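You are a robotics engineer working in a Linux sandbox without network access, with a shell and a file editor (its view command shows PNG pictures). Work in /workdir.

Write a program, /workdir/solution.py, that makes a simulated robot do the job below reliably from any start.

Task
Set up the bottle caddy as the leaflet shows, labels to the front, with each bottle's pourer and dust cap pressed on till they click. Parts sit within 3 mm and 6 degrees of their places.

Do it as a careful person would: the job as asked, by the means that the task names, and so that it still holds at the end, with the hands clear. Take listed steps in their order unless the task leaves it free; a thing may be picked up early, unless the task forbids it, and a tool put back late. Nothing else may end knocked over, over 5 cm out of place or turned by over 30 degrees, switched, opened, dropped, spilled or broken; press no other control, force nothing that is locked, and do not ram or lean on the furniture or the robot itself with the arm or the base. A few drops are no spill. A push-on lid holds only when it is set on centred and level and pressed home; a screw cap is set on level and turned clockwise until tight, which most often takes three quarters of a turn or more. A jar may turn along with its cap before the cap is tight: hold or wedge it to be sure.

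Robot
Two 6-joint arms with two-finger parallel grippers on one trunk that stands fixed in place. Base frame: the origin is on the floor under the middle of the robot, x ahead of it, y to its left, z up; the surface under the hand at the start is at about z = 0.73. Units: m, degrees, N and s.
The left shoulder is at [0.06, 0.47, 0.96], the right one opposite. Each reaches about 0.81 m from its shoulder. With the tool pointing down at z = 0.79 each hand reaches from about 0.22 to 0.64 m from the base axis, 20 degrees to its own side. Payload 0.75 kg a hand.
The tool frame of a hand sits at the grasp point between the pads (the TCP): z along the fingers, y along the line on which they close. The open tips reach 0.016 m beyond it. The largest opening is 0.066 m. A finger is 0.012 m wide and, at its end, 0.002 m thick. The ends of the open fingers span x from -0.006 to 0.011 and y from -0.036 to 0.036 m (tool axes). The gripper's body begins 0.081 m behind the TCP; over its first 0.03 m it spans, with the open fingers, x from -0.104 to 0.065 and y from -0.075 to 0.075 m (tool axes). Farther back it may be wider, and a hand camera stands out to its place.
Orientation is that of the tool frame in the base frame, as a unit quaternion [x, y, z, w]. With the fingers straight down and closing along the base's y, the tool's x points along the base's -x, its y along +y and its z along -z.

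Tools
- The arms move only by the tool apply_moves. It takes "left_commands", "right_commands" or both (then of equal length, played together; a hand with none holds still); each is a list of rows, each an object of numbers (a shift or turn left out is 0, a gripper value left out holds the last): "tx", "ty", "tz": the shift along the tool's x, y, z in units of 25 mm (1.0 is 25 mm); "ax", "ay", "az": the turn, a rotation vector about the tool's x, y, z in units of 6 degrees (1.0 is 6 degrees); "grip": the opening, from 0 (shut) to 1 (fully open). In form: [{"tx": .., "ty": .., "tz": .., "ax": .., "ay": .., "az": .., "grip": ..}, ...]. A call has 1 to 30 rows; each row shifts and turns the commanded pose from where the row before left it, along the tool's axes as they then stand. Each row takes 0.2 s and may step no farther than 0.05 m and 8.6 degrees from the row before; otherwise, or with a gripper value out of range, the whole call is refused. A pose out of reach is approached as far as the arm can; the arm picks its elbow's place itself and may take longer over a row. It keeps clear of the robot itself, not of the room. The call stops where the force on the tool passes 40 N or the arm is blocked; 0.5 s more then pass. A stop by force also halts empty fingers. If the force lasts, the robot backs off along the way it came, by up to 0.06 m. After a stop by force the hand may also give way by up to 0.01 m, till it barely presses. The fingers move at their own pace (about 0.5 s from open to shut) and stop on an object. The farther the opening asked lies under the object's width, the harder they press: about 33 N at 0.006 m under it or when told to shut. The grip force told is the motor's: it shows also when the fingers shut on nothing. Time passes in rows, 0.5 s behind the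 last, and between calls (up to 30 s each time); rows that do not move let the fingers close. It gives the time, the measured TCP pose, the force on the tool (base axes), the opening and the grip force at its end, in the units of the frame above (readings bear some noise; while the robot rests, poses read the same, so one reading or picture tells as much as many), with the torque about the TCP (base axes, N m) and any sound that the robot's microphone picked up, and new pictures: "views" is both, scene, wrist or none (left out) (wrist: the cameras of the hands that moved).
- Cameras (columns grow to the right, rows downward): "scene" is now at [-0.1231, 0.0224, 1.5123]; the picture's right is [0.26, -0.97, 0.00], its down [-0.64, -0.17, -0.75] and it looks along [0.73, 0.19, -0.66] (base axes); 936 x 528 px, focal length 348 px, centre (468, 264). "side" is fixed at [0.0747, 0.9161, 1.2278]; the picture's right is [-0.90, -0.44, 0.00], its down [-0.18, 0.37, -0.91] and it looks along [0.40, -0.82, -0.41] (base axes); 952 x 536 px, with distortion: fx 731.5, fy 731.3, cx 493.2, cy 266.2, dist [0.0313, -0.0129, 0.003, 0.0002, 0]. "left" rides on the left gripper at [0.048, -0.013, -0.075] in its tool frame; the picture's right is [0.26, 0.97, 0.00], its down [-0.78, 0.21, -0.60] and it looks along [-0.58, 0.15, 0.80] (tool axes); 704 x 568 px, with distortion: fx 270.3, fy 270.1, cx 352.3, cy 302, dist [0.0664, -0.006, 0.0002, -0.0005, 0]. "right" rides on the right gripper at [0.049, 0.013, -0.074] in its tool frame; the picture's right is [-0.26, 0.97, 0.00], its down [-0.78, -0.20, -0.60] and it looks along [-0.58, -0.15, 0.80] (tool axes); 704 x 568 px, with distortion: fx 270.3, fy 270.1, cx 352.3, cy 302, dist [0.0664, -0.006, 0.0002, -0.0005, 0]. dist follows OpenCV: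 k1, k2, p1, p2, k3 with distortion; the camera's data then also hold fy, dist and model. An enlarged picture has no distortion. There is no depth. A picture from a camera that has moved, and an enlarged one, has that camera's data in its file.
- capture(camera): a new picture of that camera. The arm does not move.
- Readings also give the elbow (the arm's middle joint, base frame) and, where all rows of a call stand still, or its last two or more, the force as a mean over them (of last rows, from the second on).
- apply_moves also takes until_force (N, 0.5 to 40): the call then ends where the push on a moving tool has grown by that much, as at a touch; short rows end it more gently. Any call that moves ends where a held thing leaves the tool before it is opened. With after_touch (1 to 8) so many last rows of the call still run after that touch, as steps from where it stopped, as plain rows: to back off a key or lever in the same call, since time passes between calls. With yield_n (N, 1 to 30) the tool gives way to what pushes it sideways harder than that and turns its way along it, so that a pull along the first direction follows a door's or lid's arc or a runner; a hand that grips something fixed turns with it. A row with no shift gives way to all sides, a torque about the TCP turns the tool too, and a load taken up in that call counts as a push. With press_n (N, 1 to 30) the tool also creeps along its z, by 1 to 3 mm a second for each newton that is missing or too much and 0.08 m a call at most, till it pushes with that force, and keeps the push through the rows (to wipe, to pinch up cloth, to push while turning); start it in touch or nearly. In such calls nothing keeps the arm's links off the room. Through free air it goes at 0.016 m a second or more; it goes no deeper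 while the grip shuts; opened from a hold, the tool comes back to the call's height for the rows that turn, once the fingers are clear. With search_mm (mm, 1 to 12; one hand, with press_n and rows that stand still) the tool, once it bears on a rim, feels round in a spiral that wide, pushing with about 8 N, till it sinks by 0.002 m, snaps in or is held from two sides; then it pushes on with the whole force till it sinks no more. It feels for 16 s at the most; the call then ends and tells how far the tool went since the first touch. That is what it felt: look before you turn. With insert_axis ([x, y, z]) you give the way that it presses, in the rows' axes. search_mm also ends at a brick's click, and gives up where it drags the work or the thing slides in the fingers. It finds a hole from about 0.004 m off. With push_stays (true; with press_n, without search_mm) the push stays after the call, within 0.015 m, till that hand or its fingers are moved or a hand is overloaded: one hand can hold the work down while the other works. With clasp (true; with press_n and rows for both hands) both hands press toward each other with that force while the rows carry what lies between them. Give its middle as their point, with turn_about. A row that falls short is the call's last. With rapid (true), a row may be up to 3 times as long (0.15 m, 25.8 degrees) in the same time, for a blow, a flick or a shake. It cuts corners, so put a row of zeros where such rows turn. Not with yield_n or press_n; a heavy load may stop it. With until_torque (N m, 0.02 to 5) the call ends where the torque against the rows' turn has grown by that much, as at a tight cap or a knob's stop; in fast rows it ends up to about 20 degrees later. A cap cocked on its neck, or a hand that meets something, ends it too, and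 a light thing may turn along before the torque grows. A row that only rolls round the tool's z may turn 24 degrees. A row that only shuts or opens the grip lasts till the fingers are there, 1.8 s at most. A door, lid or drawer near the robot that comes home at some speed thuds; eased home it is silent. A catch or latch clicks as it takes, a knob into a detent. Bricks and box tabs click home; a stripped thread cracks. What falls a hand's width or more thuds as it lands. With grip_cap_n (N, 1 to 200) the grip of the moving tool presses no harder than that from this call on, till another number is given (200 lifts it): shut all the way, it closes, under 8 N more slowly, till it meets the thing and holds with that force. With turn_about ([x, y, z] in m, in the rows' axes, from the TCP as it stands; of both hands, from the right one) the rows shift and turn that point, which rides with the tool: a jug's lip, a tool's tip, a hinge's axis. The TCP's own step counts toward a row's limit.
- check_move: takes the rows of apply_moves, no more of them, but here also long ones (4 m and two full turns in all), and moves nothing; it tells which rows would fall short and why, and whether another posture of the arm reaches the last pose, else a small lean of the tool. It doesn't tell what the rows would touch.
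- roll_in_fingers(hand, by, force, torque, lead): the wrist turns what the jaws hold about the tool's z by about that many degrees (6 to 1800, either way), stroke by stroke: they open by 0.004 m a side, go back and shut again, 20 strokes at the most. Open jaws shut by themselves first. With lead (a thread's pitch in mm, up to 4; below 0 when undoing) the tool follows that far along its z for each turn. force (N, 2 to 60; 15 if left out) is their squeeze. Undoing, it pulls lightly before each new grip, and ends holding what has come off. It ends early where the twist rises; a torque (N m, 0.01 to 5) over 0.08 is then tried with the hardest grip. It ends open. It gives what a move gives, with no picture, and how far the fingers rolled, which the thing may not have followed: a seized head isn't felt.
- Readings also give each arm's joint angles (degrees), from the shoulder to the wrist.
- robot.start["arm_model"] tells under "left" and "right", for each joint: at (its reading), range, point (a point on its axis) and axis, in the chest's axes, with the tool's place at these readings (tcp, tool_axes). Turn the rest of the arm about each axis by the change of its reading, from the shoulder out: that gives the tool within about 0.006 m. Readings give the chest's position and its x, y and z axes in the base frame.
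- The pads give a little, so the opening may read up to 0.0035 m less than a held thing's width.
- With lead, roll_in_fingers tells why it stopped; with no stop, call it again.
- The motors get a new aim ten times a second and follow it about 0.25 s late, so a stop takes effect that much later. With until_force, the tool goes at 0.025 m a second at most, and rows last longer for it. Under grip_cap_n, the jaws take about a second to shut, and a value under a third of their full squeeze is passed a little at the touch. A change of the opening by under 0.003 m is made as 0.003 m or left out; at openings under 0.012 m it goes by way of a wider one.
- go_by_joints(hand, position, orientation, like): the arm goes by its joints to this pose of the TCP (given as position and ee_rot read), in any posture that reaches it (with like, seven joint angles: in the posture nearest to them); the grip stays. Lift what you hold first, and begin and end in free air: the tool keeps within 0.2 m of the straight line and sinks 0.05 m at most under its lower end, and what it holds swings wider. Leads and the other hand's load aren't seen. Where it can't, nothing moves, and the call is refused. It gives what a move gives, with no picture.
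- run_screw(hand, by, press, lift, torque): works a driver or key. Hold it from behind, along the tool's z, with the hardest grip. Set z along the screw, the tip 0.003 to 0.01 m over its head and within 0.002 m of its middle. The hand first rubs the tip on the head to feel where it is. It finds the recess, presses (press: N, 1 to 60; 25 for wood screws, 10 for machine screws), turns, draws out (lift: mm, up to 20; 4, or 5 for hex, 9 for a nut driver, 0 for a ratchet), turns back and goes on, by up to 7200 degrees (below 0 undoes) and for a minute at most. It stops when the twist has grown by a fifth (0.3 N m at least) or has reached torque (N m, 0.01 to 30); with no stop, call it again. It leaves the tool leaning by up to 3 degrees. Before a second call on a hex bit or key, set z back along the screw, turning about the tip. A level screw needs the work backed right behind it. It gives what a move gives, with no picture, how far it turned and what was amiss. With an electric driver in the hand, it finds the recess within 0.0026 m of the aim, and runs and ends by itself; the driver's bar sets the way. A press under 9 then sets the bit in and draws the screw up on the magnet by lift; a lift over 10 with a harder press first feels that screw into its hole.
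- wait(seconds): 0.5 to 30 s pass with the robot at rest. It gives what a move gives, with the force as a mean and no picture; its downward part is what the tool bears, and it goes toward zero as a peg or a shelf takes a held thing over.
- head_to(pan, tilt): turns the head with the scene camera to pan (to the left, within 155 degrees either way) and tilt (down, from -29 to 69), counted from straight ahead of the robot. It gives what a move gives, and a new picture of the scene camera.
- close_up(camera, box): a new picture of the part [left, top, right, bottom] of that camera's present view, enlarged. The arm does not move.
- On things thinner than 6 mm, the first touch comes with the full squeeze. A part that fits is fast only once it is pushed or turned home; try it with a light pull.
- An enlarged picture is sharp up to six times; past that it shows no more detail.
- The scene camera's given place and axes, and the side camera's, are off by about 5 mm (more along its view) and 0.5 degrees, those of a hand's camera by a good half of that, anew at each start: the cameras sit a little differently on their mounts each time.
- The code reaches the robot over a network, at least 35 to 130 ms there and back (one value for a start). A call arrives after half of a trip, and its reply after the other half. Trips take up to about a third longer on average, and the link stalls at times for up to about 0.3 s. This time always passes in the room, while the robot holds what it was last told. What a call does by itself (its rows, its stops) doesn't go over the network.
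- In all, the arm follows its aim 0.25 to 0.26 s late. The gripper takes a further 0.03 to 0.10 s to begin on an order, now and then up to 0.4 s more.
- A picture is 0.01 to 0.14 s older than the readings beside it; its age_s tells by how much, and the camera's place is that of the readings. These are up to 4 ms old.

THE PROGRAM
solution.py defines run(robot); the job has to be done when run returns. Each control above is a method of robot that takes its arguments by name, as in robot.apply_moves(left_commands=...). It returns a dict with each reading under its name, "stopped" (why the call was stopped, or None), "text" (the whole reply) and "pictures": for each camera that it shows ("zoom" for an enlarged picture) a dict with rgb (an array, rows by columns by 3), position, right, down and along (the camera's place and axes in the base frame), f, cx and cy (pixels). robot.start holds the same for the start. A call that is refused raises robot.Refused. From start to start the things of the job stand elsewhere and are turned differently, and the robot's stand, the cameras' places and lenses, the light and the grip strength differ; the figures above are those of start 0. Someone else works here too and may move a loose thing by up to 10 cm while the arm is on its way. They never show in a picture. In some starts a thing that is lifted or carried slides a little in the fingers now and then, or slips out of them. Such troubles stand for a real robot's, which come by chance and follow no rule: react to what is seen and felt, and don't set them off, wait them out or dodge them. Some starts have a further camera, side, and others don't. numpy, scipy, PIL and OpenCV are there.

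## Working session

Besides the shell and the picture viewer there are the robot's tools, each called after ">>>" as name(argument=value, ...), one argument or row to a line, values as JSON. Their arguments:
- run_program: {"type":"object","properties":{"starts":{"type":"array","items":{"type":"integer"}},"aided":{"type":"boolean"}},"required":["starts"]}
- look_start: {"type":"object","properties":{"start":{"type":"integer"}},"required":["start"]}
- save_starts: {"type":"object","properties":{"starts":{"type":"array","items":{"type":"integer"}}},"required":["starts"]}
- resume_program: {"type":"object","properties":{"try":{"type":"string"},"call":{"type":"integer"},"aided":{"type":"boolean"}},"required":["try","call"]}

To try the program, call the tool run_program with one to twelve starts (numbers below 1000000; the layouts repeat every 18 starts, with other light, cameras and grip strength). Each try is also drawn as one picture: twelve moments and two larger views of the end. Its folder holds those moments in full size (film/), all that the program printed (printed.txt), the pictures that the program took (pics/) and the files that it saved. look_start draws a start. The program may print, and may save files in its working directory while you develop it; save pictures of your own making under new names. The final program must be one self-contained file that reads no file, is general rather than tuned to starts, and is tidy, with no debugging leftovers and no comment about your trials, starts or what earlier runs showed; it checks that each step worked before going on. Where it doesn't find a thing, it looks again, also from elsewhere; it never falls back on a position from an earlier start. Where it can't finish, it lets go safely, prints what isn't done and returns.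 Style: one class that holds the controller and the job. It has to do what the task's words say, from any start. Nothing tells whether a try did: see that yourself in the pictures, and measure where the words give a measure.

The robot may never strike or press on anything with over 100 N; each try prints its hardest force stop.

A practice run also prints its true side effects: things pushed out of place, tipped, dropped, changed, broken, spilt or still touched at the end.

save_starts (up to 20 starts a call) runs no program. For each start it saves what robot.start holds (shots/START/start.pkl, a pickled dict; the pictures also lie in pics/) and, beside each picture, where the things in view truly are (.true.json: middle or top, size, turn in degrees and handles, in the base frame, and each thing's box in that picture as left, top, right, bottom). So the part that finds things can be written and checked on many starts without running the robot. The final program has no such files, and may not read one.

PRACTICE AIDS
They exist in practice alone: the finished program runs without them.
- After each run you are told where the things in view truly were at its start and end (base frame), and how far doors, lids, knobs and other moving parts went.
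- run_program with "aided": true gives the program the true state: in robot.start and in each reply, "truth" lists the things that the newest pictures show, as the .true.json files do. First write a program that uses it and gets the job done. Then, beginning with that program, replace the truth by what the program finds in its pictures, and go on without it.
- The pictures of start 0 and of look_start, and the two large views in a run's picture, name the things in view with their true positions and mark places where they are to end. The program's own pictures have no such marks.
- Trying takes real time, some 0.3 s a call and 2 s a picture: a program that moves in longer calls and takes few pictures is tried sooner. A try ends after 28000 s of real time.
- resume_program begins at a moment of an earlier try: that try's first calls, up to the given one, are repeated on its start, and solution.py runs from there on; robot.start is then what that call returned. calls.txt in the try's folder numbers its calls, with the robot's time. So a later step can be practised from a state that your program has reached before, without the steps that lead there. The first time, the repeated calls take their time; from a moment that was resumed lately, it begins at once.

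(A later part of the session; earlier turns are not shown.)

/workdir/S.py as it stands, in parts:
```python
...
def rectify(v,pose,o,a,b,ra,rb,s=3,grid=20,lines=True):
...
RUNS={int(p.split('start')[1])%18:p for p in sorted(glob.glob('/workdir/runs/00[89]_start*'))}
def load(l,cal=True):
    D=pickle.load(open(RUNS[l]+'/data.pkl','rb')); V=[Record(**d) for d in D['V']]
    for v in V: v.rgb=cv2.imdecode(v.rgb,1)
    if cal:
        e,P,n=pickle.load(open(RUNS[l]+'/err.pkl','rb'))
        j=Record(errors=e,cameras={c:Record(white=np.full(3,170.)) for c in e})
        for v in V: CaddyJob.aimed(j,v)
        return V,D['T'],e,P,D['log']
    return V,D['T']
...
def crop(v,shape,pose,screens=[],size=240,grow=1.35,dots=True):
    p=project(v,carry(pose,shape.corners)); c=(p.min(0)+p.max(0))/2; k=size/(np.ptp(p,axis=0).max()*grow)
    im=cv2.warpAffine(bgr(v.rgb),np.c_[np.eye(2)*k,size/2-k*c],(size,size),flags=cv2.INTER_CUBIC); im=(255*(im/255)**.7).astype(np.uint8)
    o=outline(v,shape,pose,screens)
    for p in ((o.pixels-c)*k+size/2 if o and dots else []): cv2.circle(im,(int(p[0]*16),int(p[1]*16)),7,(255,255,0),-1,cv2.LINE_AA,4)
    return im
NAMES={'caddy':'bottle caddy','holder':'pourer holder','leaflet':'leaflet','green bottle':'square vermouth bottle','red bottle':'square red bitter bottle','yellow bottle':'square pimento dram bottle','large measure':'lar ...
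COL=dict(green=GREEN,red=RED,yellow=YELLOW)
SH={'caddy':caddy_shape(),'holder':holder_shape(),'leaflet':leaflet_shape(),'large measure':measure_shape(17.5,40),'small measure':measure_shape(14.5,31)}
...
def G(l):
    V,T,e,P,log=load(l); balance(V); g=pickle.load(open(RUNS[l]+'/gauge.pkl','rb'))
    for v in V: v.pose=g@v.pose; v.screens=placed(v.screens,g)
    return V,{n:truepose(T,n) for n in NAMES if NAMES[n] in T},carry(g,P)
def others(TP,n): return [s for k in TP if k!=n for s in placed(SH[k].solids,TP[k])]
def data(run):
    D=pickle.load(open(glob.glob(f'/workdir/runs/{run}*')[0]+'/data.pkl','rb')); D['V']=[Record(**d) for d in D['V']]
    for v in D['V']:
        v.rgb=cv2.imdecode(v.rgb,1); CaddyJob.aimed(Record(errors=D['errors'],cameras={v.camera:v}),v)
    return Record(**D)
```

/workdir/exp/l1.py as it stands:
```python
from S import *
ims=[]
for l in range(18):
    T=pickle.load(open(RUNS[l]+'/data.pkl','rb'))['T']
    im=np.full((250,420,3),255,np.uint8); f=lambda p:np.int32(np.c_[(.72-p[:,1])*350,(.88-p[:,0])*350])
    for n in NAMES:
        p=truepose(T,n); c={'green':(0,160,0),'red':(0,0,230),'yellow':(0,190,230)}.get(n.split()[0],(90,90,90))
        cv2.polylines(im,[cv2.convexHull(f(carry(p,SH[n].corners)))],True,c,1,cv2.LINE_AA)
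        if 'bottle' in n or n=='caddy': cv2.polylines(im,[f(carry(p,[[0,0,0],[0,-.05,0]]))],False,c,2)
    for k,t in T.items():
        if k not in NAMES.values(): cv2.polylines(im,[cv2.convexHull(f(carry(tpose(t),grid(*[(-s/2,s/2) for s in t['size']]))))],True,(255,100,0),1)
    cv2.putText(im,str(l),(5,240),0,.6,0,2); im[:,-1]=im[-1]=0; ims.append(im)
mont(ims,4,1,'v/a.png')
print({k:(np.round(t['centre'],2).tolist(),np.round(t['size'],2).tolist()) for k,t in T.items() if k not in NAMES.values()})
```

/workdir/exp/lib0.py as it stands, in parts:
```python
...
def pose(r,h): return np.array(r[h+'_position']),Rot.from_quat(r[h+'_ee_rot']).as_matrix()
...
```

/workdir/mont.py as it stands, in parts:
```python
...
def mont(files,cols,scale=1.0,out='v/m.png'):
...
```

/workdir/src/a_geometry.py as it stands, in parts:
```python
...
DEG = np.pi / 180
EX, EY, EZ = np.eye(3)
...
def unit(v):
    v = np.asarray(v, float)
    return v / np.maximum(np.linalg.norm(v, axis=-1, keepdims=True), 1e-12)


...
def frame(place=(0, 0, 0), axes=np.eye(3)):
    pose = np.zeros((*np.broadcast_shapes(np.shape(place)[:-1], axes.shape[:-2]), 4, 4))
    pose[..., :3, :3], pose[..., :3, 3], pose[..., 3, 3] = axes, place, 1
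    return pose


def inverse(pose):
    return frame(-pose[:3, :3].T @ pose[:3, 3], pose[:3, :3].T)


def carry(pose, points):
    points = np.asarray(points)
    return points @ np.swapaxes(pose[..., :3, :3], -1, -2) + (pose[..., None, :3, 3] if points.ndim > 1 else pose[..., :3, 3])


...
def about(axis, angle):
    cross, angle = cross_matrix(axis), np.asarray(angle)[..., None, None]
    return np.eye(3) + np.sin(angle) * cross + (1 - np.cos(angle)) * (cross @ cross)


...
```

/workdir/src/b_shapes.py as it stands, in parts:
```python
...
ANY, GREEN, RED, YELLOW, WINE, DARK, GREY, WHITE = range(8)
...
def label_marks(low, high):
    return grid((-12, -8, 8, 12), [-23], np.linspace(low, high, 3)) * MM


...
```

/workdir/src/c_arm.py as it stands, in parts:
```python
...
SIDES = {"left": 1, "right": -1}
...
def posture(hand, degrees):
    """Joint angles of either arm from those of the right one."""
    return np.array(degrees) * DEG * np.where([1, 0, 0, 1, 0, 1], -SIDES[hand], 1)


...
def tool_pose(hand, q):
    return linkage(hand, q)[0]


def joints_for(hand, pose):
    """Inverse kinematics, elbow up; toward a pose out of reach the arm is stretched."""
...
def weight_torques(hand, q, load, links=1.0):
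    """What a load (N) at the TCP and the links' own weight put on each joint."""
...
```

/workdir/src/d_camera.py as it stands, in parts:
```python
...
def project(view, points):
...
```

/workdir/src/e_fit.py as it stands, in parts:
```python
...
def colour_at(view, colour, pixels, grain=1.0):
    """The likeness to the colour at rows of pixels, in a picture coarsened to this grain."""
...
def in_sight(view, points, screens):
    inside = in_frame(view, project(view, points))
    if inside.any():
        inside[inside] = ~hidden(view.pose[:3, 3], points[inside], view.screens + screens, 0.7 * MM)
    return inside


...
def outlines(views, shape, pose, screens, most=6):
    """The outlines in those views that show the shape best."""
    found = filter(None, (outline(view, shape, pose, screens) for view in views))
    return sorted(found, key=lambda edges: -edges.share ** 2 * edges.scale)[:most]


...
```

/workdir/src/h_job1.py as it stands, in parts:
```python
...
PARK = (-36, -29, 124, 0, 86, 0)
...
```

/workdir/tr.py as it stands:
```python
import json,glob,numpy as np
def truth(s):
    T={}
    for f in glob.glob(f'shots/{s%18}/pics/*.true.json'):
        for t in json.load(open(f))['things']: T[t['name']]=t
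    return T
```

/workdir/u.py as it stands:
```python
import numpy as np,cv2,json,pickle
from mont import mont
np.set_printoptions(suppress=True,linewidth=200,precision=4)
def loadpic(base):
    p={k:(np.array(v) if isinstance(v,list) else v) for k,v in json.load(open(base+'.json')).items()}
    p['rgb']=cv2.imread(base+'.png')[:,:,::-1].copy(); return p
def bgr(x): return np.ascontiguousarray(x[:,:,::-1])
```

View /workdir/v/a.png

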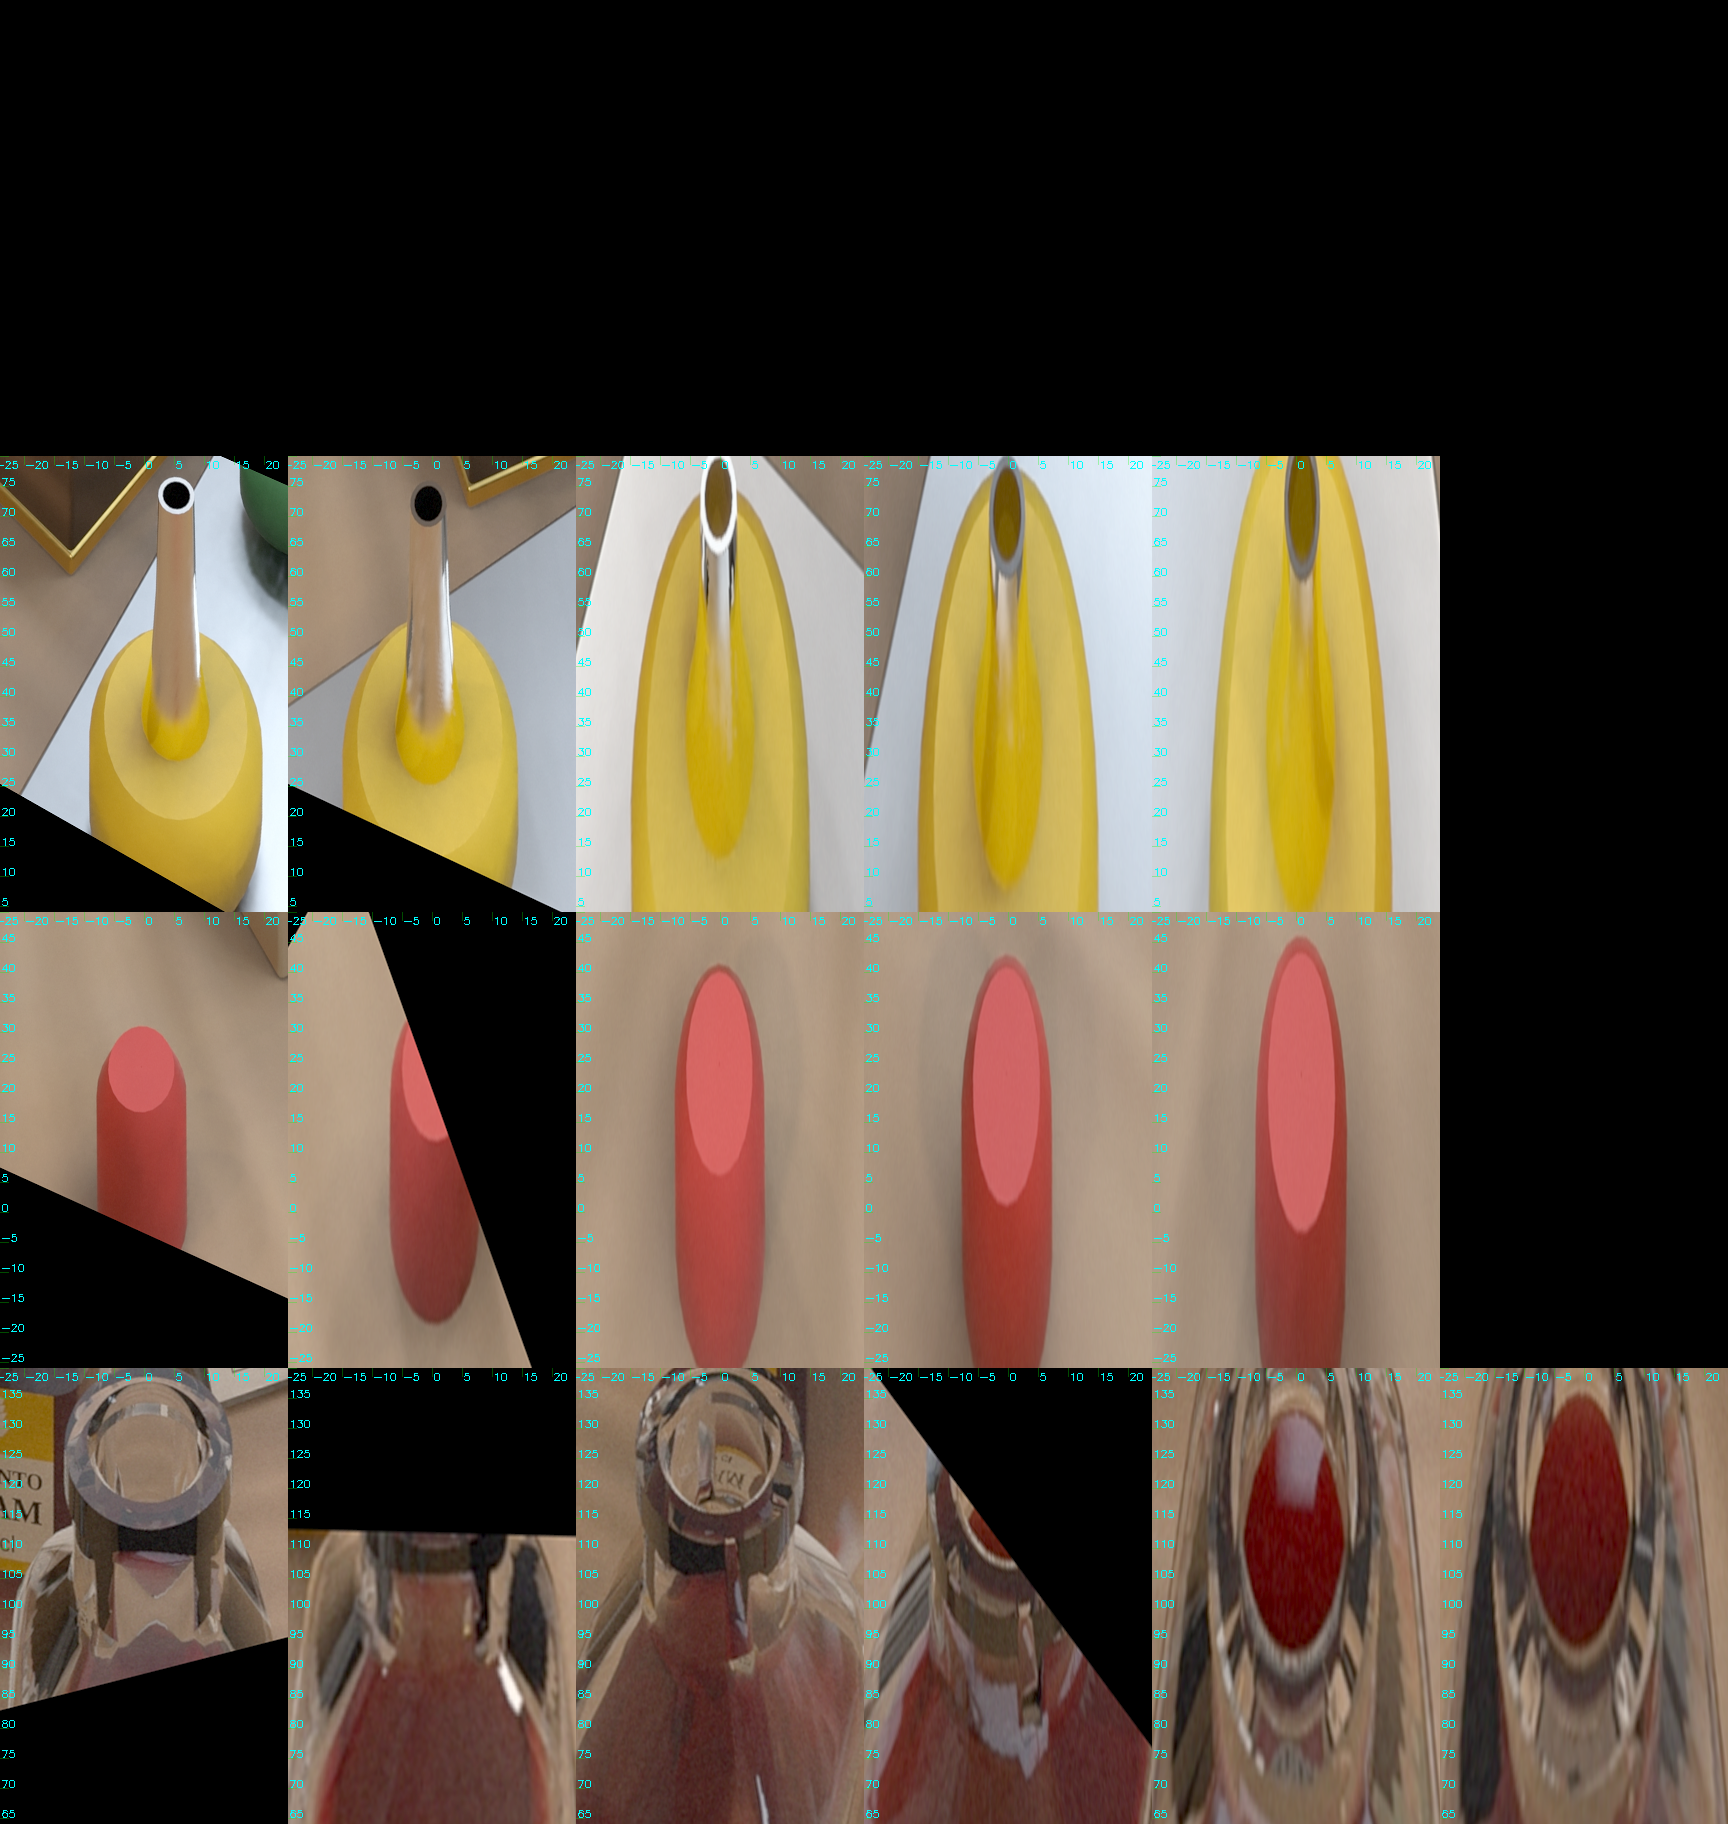

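```bash
cd /workdir && sed -i "s/if k not in NAMES.values(): cv2/if k not in NAMES.values() and 'foot_top_z' in t: cv2/; s/for k,t in T.items() if k not in NAMES.values()})/for k,t in T.items() if k not in NAMES.values() and 'foot_top_z' in t})/" exp/l1.py && ./py exp/l1.py
```

```text
{'cherry pick': ([0.4, 0.49, 0.75], [0.1, 0.02, 0.02]), 'garnish rest': ([0.4, 0.46, 0.74], [0.14, 0.04, 0.03]), 'kumquat': ([0.4, 0.42, 0.75], [0.03, 0.02, 0.03]), 'black spill tray': ([0.51, 0.42, 0.74], [0.1, 0.1, 0.01]), 'copper tin': ([0.51, 0.54, 0.78], [0.05, 0.05, 0.1])}
```

View /workdir/v/a.png

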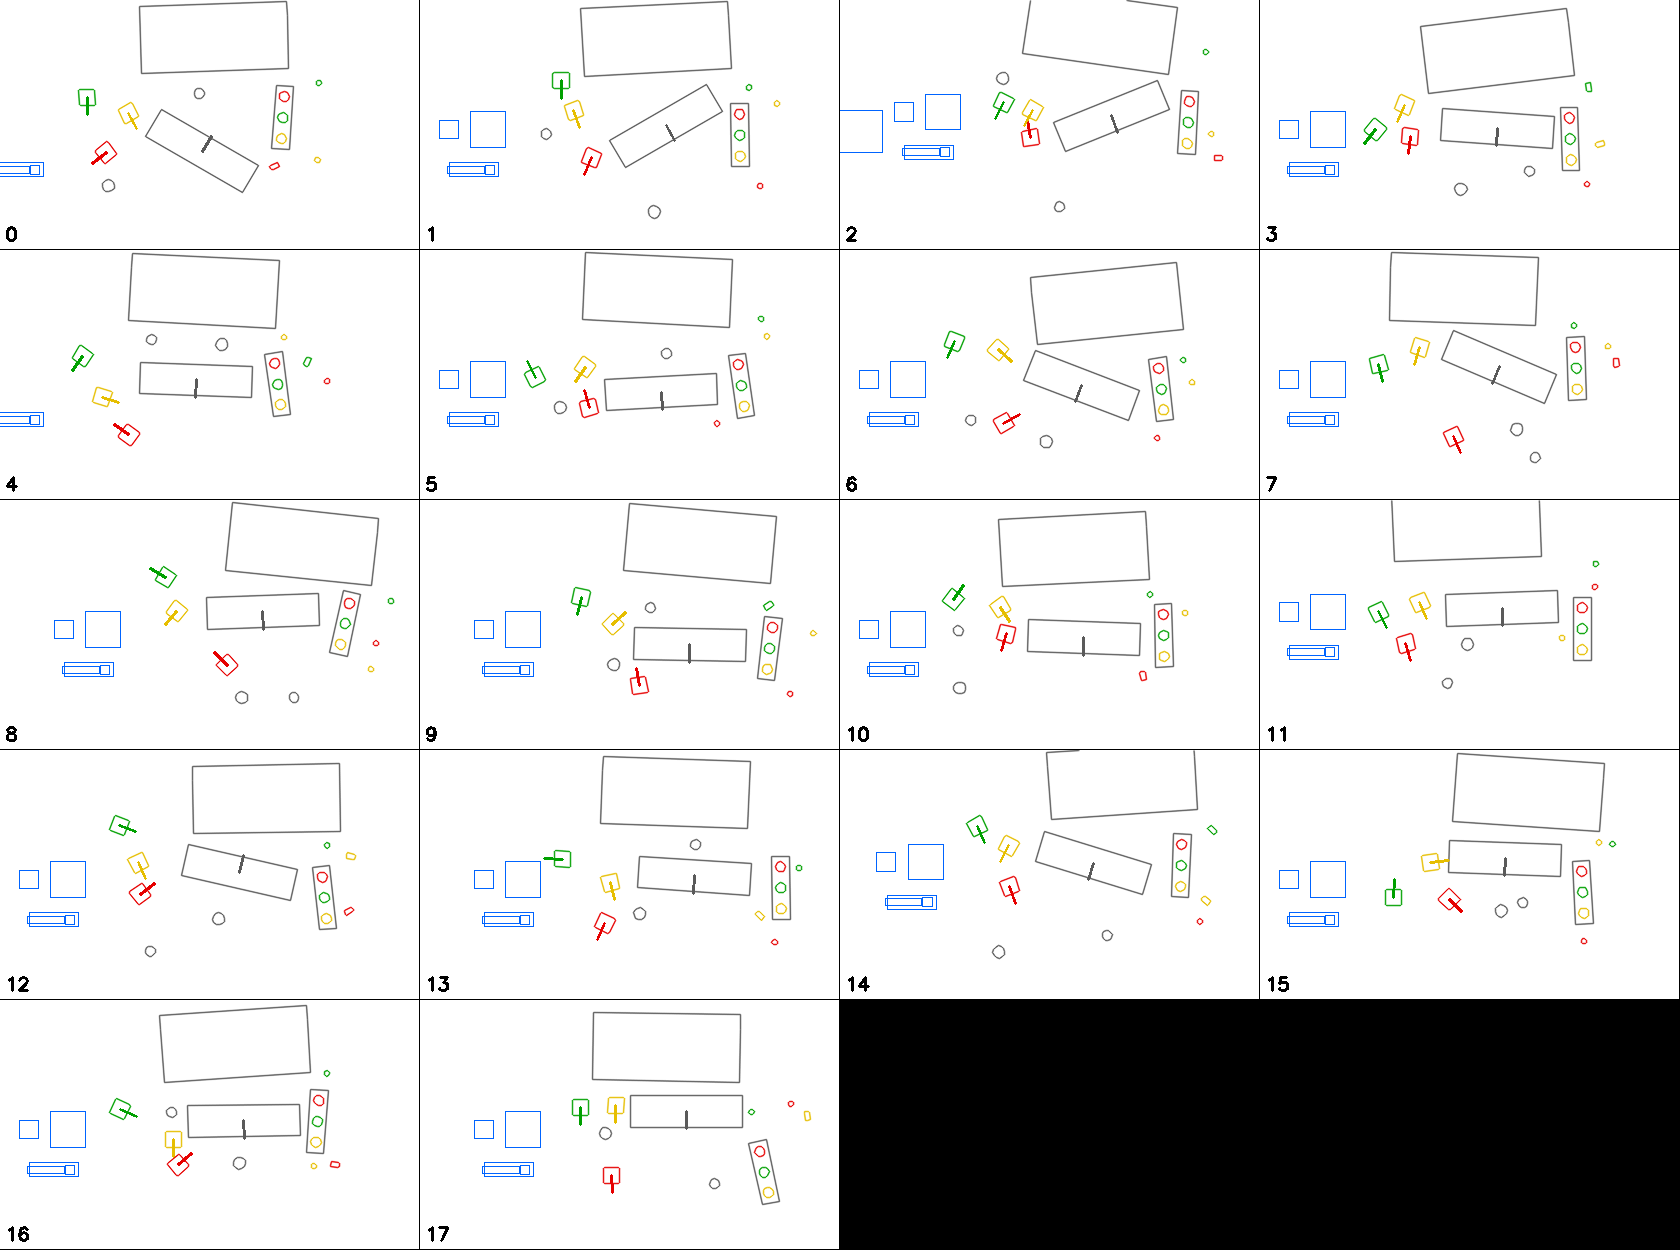

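```bash
cd /workdir && cat > exp/b1.py <<'EOF'
from S import *
ims=[]
for l in range(18):
    V,TP,P=G(l); s=f'{l}:'
    for c in COL:
        n=c+' bottle'; p=TP[n]; pts=carry(p,label_marks(66,78)); o=others(TP,n)
        def area(v):
            d=v.pose[:3,3]-pts.mean(0); return in_sight(v,pts,o).mean()*(unit(d)@-p[:3,1])
        a=np.array([area(v) for v in V]); s+=f' {c[0]} sc {a[:3].max():.2f} any {a.max():.2f}({a.argmax()}) n{(a>.2).sum()}'
        if (l,c) in((2,'red'),(5,'green'),(10,'green'),(8,'green'),(3,'yellow')):
            os_=outlines(V,SH[n],p,o,6); ims+=[crop(v,SH[n],p,o,220,1.1) for v in [V[0]]+[e.view for e in os_]]+[np.zeros((9,9,3),np.uint8)]*(6-len(os_))
    print(s)
mont(ims,7,1,'v/a.png')
EOF
./py exp/b1.py
```

```text
0: g sc 0.66 any 0.66(0) n4 r sc 0.00 any 0.00(0) n0 y sc 0.73 any 0.83(24) n10
1: g sc 0.35 any 0.50(10) n10 r sc 0.44 any 0.44(0) n3 y sc 0.71 any 0.79(24) n11
2: g sc 0.50 any 0.71(14) n7 r sc -0.00 any 0.21(18) n1 y sc 0.30 any 0.74(14) n7
3: g sc 0.23 any 0.23(0) n1 r sc 0.59 any 0.59(0) n3 y sc 0.30 any 0.48(4) n6
4: g sc 0.27 any 0.27(0) n1 r sc -0.00 any -0.00(1) n0 y sc 0.57 any 0.91(25) n8
5: g sc -0.00 any 0.28(18) n1 r sc -0.00 any 0.52(18) n2 y sc 0.39 any 0.62(14) n4
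6: g sc 0.47 any 0.47(0) n3 r sc -0.00 any 0.82(30) n6 y sc 0.64 any 0.93(24) n15
7: g sc 0.70 any 0.70(0) n8 r sc 0.55 any 0.55(0) n4 y sc 0.58 any 0.63(4) n8
8: g sc -0.00 any 0.38(18) n1 r sc -0.00 any 0.51(15) n4 y sc 0.38 any 0.66(14) n6
9: g sc 0.62 any 0.64(4) n9 r sc -0.00 any 0.57(18) n5 y sc -0.00 any 0.55(30) n5
10: g sc -0.00 any 0.46(30) n3 r sc 0.54 any 0.58(14) n5 y sc 0.35 any 0.90(24) n13
11: g sc 0.74 any 0.74(0) n12 r sc 0.66 any 0.66(0) n8 y sc 0.73 any 0.84(24) n13
12: g sc 0.54 any 0.94(20) n16 r sc -0.00 any 0.74(30) n7 y sc 0.73 any 0.81(24) n11
13: g sc -0.00 any 0.43(18) n2 r sc 0.41 any 0.41(0) n3 y sc 0.67 any 0.77(7) n9
14: g sc 0.76 any 0.87(9) n12 r sc 0.67 any 0.70(24) n7 y sc 0.51 any 0.60(4) n9
15: g sc -0.00 any 0.39(18) n4 r sc 0.56 any 0.70(24) n6 y sc 0.12 any 0.83(20) n9
16: g sc 0.58 any 0.90(20) n11 r sc -0.00 any 0.74(30) n7 y sc 0.16 any 0.47(14) n3
17: g sc 0.68 any 0.70(14) n9 r sc 0.56 any 0.56(0) n2 y sc 0.69 any 0.81(7) n14
```

View /workdir/v/a.png

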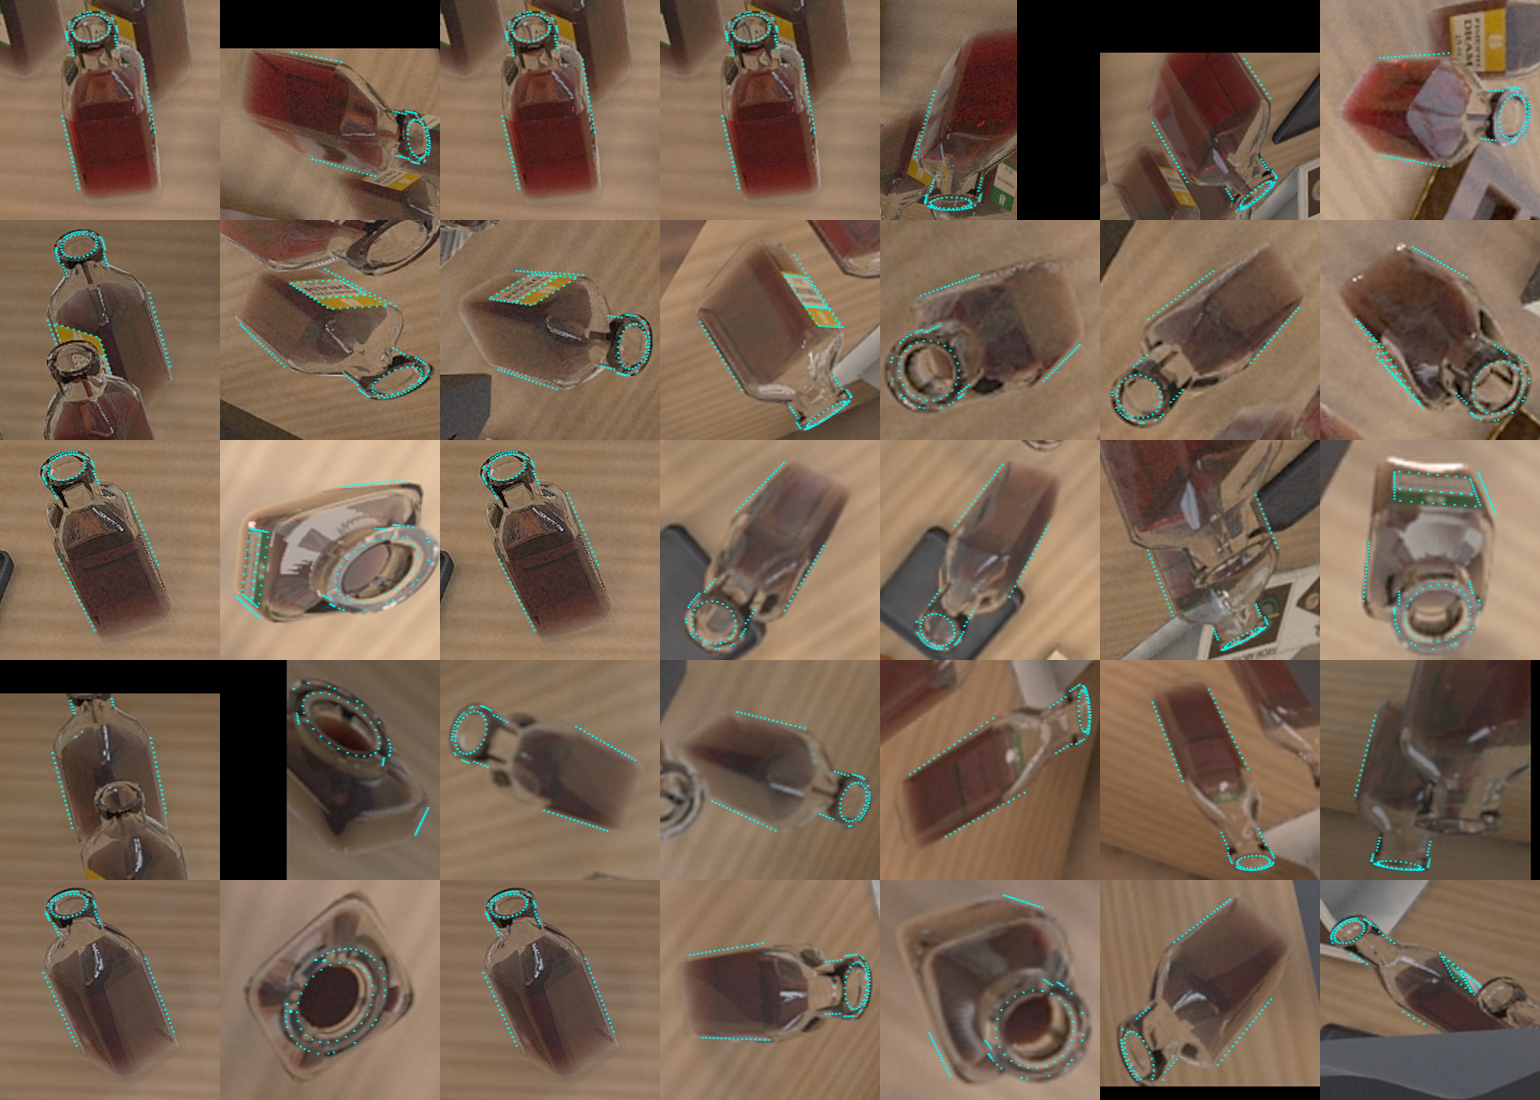

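```bash
cd /workdir && cat > exp/b2.py <<'EOF'
from S import *
ims=[]; R={}
for l in range(18):
    V,TP,P=G(l)
    for c in COL:
        n=c+' bottle'; o=others(TP,n); got=0
        for f in range(4):
          p=TP[n]@frame(axes=about(EZ,f*np.pi/2))
          for v in V[:1]+V[3:]:
            a,b=carry(p,label_marks(67,77)),carry(p,label_marks(42,60))
            if unit(v.pose[:3,3]-a.mean(0))@-p[:3,1]>.2 and in_sight(v,np.vstack([a,b]),o).all():
                k=[np.median(colour_at(v,ANY,project(v,x)[None])[0],0)/[1,1.5,1] for x in(a,b)]; R.setdefault((c,f==0),[]).append(np.r_[k[0],k[1]])
                if f==0 and l%3==0 and (v is V[0] or got<1):
                    got+=v is not V[0]; ims.append(rectify(v,p,[0,-23,0],EX,EZ,(-30,30),(95,25),2.6,10,False))
for k,x in R.items(): print(k,len(x)); print(np.round(np.percentile(x,[3,50,97],axis=0),2))
mont(ims,10,1,'v/a.png')
EOF
./py exp/b2.py
```

```text
('green', True) 65
[[-1.36 -0.72  0.3  -0.64  0.05  0.07]
 [-1.13 -0.54  0.51 -0.24  0.11  0.17]
 [-0.7  -0.07  0.66 -0.03  0.23  0.31]]
('green', False) 141
[[-1.58  0.14  0.   -1.57  0.14  0.03]
 [-1.2   0.31  0.12 -1.15  0.32  0.13]
 [-0.86  0.45  0.28 -0.76  0.47  0.27]]
('red', False) 191
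[[-1.62  0.3  -0.02 -1.63  0.34 -0.04]
 [-1.16  0.61  0.1  -1.1   0.64  0.11]
 [-0.79  1.13  0.32 -0.67  1.27  0.33]]
('yellow', True) 119
[[-0.62  0.21  0.55 -0.57  0.05  0.04]
 [-0.36  0.3   1.24 -0.34  0.14  0.19]
 [-0.13  0.37  1.86 -0.05  0.2   0.28]]
('yellow', False) 189
[[-1.54  0.17  0.02 -1.53  0.2   0.04]
 [-1.12  0.33  0.14 -1.08  0.35  0.15]
 [-0.79  0.54  0.29 -0.71  0.57  0.3 ]]
('red', True) 55
[[-1.19  0.67  0.04 -0.51  0.05  0.02]
 [-0.9   1.16  0.19 -0.29  0.14  0.12]
 [-0.69  1.48  0.35 -0.06  0.22  0.25]]
```

View /workdir/v/a.png

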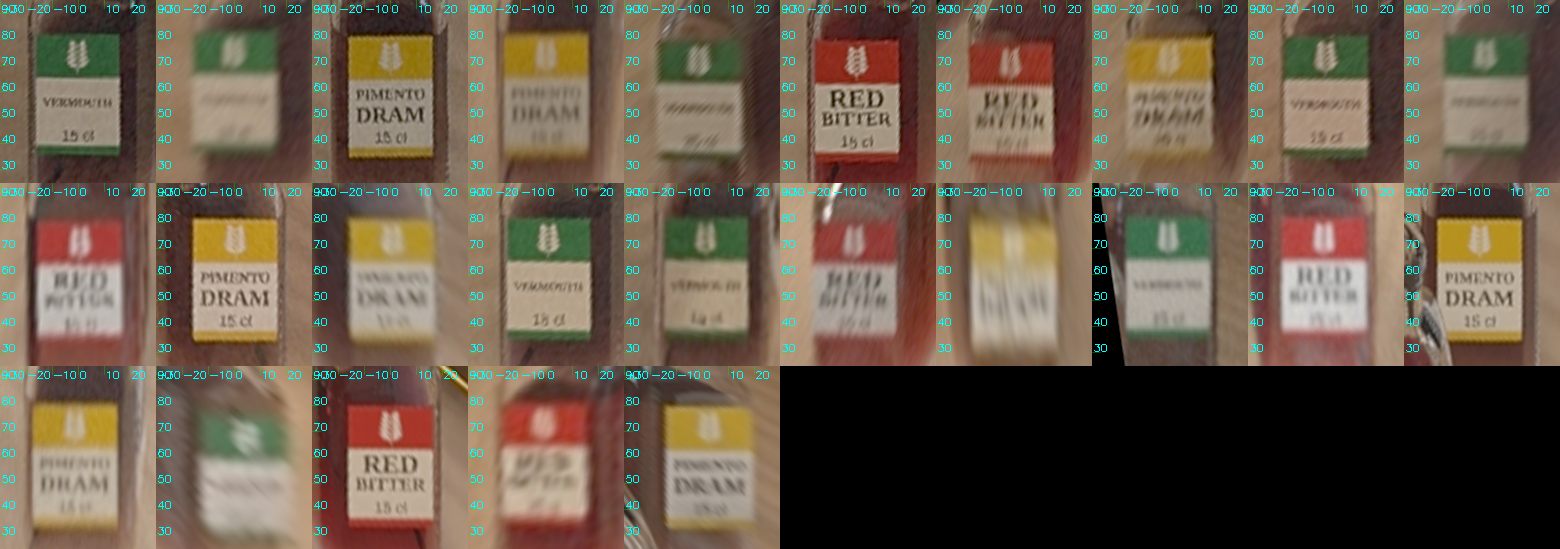

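```bash
cd /workdir && cat > exp/b3.py <<'EOF'
from S import *
ims=[]
for l in range(18):
    V,TP,P=G(l); T0=tr.truth(l); T=pickle.load(open(RUNS[l]+'/data.pkl','rb'))['T']
    ys=[TP[n][1,3] for n in TP]; L=TP['leaflet']; hi=P[(P[:,2]>.77)&(P[:,0]<.85)&(P[:,2]<1.0)]; lo=carry(inverse(L),hi)
    a,b=hi[lo[:,0]<-.25],hi[lo[:,0]>.25]; a=a[a[:,1]>max(ys)+.04]
    f=lambda x,k,q:np.round(np.percentile(x[:,k],q),2) if len(x) else None
    mv=[(n,np.round(np.subtract(T[n]['centre'],T0[n]['centre']),3)) for n in NAMES.values() if n in T0 and np.linalg.norm(np.subtract(T[n]['centre'],T0[n]['centre']))>.003]
    print(l,'things y %.2f %.2f'%(min(ys),max(ys)),'leaflet',np.round(L[:2,3],2),'left',len(a),f(a,1,2),f(a,0,5),'right',len(b),f(b,1,97),f(b,0,5),mv)
    for c in COL:
        n=c+' cap'
        if TP[n][2,2]<.5 and len(ims)<40:
            o=others(TP,n); ims+=[crop(e.view,SH[n],TP[n],o,190,1.5) for e in outlines(V[:3],SH[n],TP[n],o,1)+outlines(V[3:],SH[n],TP[n],o,3)]
mont(ims,8,1,'v/a.png'); print(tool_pose('left',posture('left',PARK))[:3,3])
EOF
./py exp/b3.py
```

```text
0 things y -0.19 0.47 leaflet [0.68 0.1 ] left 0 None None right 0 None None []
1 things y -0.30 0.36 leaflet [0.67 0.04] left 0 None None right 0 None None []
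2 things y -0.35 0.26 leaflet [ 0.7  -0.01] left 3 0.53 0.71 right 0 None None []
3 things y -0.26 0.39 leaflet [0.64 0.03] left 0 None None right 1 -1.05 0.62 []
4 things y -0.21 0.48 leaflet [0.67 0.14] left 0 None None right 0 None None []
5 things y -0.27 0.39 leaflet [0.67 0.05] left 0 None None right 0 None None []
6 things y -0.29 0.39 leaflet [ 0.63 -0.05] left 0 None None right 0 None None []
7 things y -0.30 0.38 leaflet [0.67 0.14] left 0 None None right 0 None None []
8 things y -0.40 0.25 leaflet [ 0.66 -0.13] left 3 0.57 0.66 right 0 None None []
9 things y -0.40 0.26 leaflet [ 0.66 -0.07] left 4 0.57 0.66 right 0 None None []
10 things y -0.27 0.40 leaflet [0.64 0.05] left 3 0.67 0.66 right 0 None None []
11 things y -0.24 0.38 leaflet [0.71 0.13] left 0 None None right 0 None None []
12 things y -0.27 0.38 leaflet [ 0.64 -0.04] left 1 0.67 0.66 right 0 None None []
13 things y -0.36 0.31 leaflet [ 0.66 -0.01] left 2 0.53 0.68 right 0 None None []
14 things y -0.34 0.33 leaflet [ 0.7  -0.09] left 1 0.64 0.73 right 0 None None []
15 things y -0.29 0.34 leaflet [ 0.66 -0.04] left 0 None None right 0 None None []
16 things y -0.23 0.38 leaflet [0.66 0.04] left 1 0.62 0.68 right 0 None None []
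17 things y -0.39 0.26 leaflet [0.65 0.02] left 2 0.57 0.68 right 0 None None []
[0.2234 0.5887 1.0254]
```

View /workdir/v/a.png

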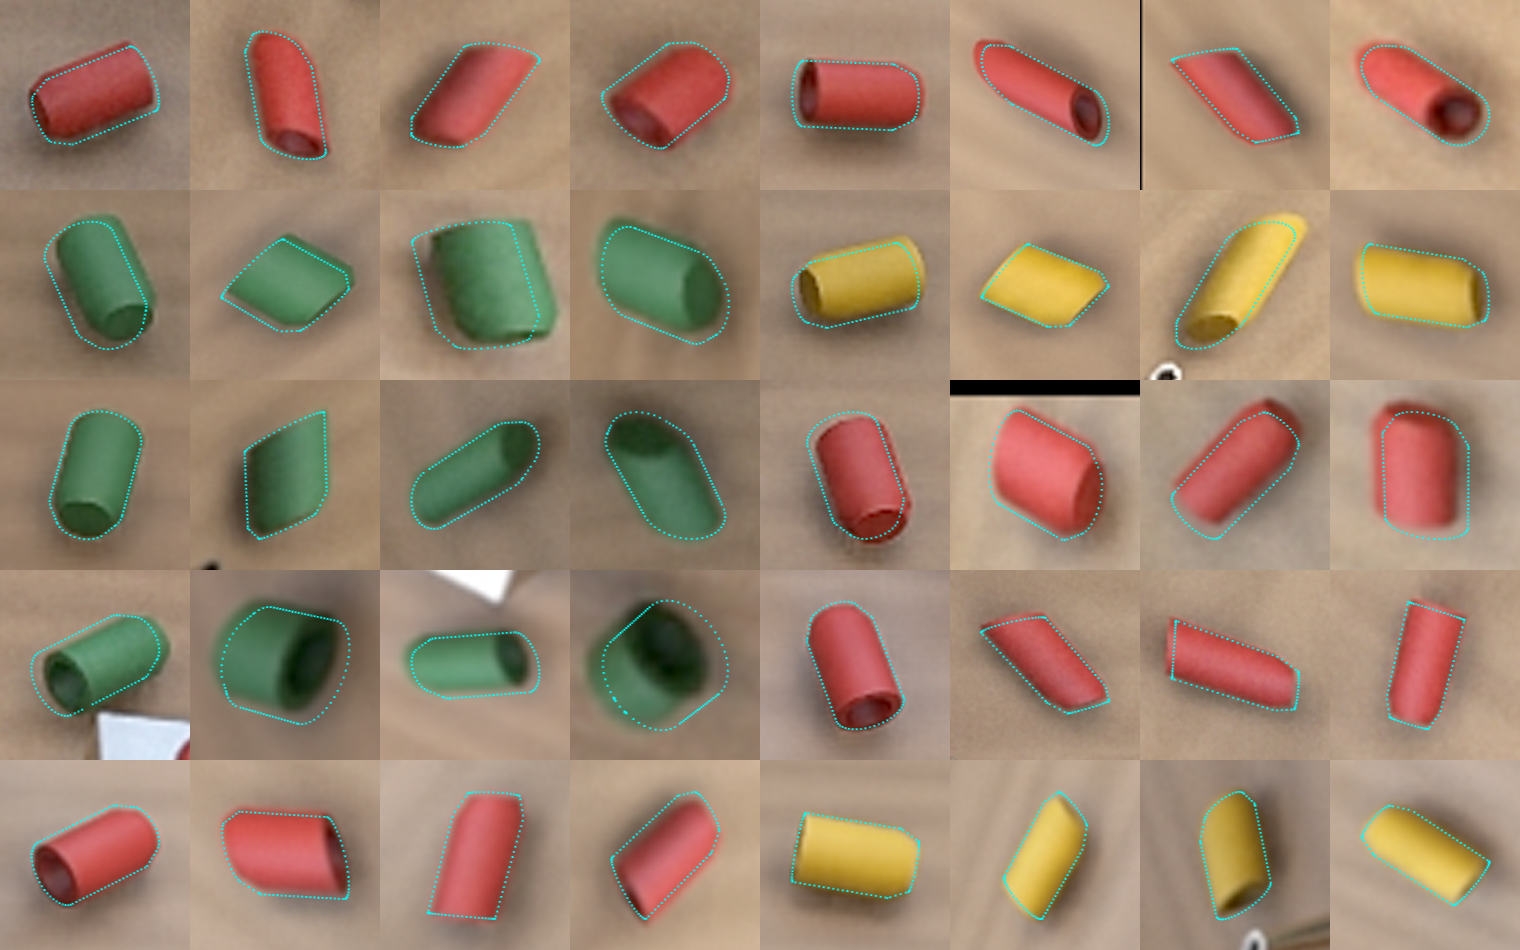

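```bash
cd /workdir && df -h . | tail -1; cat > exp/i4.py <<'EOF'
from S import *
R=[];A=[]
for l in range(18):
    log=pickle.load(open(RUNS[l]+'/data.pkl','rb'))['log']
    for h in SIDES:
        L=[e for e in log if e[0]==h]; q=np.array([e[1] for e in L]); t=np.array([e[2] for e in L]); d=(np.array([e[4]-joints_for(h,e[3]) for e in L]))/DEG; w=weight_torques(h,q,0)
        R.append([np.linalg.lstsq(np.c_[np.ones(len(q)),w[:,k]-w[:,k].mean(),-t[:,k]],d[:,k],rcond=None)[0] for k in range(6)]); A.append((w,t,d))
R=np.array(R); np.set_printoptions(precision=2)
print('mean\n',R.mean(0).T,'\nsd\n',R.std(0).T); print(R[:,1,2].reshape(-1,2).T)
w,t,d=[np.vstack(x) for x in zip(*A)]
for k in range(6):
    X=np.c_[np.ones(len(w)),w[:,k],-t[:,k],-t[:,k]*abs(w[:,k])]; c=np.linalg.lstsq(X,d[:,k],rcond=None)[0]; print(k,c,'res',round((X@c-d[:,k]).std(),2),'w',w[:,k].min().round(1),w[:,k].max().round(1))
EOF
./py exp/i4.py; cat exp/i1.py; ./py exp/i1.py | head -30
```

```text
/dev/vda        252G  3.6G   78G   5% /
mean
 [[ 0.    1.37  0.13  0.    0.1   0.  ]
 [ 0.    0.28 -0.44  0.72  0.66  0.  ]
 [ 0.17  1.24  0.34  0.11  0.16  0.17]] 
sd
 [[0.06 0.06 0.11 0.09 0.08 0.09]
 [0.   0.02 0.35 0.14 0.33 0.  ]
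 [0.03 0.07 0.11 0.06 0.08 0.06]]
[[1.19 1.31 1.19 1.3  1.19 1.22 1.19 1.27 1.34 1.33 1.35 1.31 1.21 1.17 1.16 1.26 1.3  1.32]
 [1.32 1.35 1.07 1.16 1.11 1.12 1.19 1.17 1.28 1.24 1.31 1.22 1.22 1.29 1.22 1.25 1.23 1.22]]
0 [0.   0.   0.16 0.  ] res 0.16 w 0.0 0.0
1 [-0.04  0.21  0.56  0.08] res 0.24 w 1.9 9.4
2 [ 2.1  -0.52  1.65 -0.35] res 0.43 w 3.4 4.2
3 [0.   0.7  0.1  0.07] res 0.23 w -0.6 0.6
4 [ 0.07  0.71  0.21 -0.29] res 0.27 w -0.2 0.5
5 [0.   0.   0.17 0.  ] res 0.35 w -0.0 0.0
from S import *
np.set_printoptions(precision=2)
for s in(3,10):
    L=pickle.load(open(f'runs/011_start{s}/id.pkl','rb')); h='right'
    I=[x for x in L if x[0][0]=='in']; Q=np.array([x[1] for x in I]); Y=np.array([x[2]-x[1] for x in I])/DEG; S_=np.array([x[0][2] for x in I]); W=weight_torques(h,Q,0)
    for j in range(6):
        sag=(Y[::2,j]+Y[1::2,j])/2; fr=-(Y[::2,j]-Y[1::2,j])/2*S_[::2,j]; w=W[::2,j]
        a=np.linalg.lstsq(np.c_[w*0+1,w],sag,rcond=1e-6)[0]; b=np.linalg.lstsq(np.c_[w*0+1,abs(w)],fr,rcond=1e-6)[0]
        print(j,'w',w.min().round(1),w.max().round(1),'sag',a,(sag-a[0]-a[1]*w).std().round(2),'fr',b,(fr-b[0]-b[1]*abs(w)).std().round(2))
    if s==3:
      for t in[(.05,0),(.15,0),(.15,2),(.5,0)]:
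        R=np.array([x[2]-x[1] for x in L if x[0][0]=='ramp' and x[0][1:]==t])/DEG; print(t)
        for r in R.T: print('   ',' '.join('%d'%round(v*20) for v in r))
0 w 0.0 0.0 sag [0.14 0.  ] 0.18 fr [0.14 0.  ] 0.07
1 w 2.0 8.9 sag [-0.12  0.19] 0.15 fr [ 0.87 -0.05] 0.11
2 w 1.7 3.8 sag [0.24 0.02] 0.14 fr [ 0.38 -0.01] 0.1
3 w -0.4 0.4 sag [-0.    0.81] 0.22 fr [ 0.19 -0.  ] 0.09
4 w -0.5 0.4 sag [0.1  0.51] 0.14 fr [0.22 0.07] 0.11
5 w -0.0 0.0 sag [ 0.14 -0.  ] 0.27 fr [0.15 0.  ] 0.13
(0.05, 0)
    3 2 1 4 3 6 6 5 5 4 4 5 3 4 5 5 5 5 4 4 5 5 4 4
    -2 0 2 1 0 -1 0 -1 2 1 4 3 3 2 0 -1 3 2 1 2 1 1 3 3
    16 16 13 13 14 17 17 18 16 17 15 16 16 17 19 21 16 16 16 18 19 20 14 14
    -8 0 -1 -3 -4 -7 -5 -6 -2 -3 -4 -5 -6 -7 -6 -7 -3 -4 -5 -6 -7 -9 -5 -4
    -2 -3 0 -1 -2 -5 -4 -5 -3 -4 -2 -3 -3 -4 -6 -7 -3 -3 -4 -5 -6 -8 1 0
    9 5 5 6 5 9 10 9 9 8 5 6 2 3 2 3 3 2 2 0 0 1 9 6
(0.15, 0)
    2 3 1 5 4 5 6 3 6 4 6 3 1 3 3 4 4 5 4 4 4 6 5 6
    -1 0 2 1 2 0 -1 5 2 4 5 3 4 1 5 3 3 5 4 4 4 3 8 5
    19 21 19 21 18 22 23 15 17 17 17 19 15 18 17 20 19 16 16 18 14 15 12 14
    -2 -5 -3 -7 -7 -11 -12 -10 -11 -9 -10 -8 -5 -6 -4 -8 -10 -8 -8 -9 -7 -8 -9 -7
    -4 -7 -6 -8 -4 -7 -8 -3 -5 -6 -8 -8 -5 -8 -10 -13 -9 -7 -9 -7 -3 -3 -2 -4
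    6 3 0 2 9 10 13 12 12 9 9 8 3 1 -1 0 7 5 3 7 4 5 5 2
(0.15, 2)
    6 7 4 5 5 8 6 7 7 3 6 2 5 4 8 5 8 4 7 8 5 4 4 4
    5 2 4 4 6 4 6 5 2 5 4 5 4 6 4 2 2 3 3 6 4 6 5 5
    14 18 17 18 16 17 13 17 22 17 16 17 18 16 16 17 19 14 17 13 15 15 15 16
    -5 -9 -4 -7 -6 -9 -6 -9 -9 -3 -7 -1 -6 -5 -10 -7 -10 -8 -8 -5 -8 -9 -10 -7
    -2 -6 -6 -5 -4 -6 -1 -5 -11 -4 -6 -7 -9 -8 -8 -5 -5 -1 -5 -1 -4 -5 -7 -7
    7 6 3 0 8 13 11 6 9 6 7 1 3 8 13 10 8 7 4 13 10 13 10 7
(0.5, 0)
    5 6 6 7 3 6 2 5 4 7 5 9 4 8 3 8 4 7 5 8 4 3 5 5
    3 0 4 2 2 -2 5 3 3 2 6 1 4 -1 5 0 6 4 6 7 5 5 7 5
```

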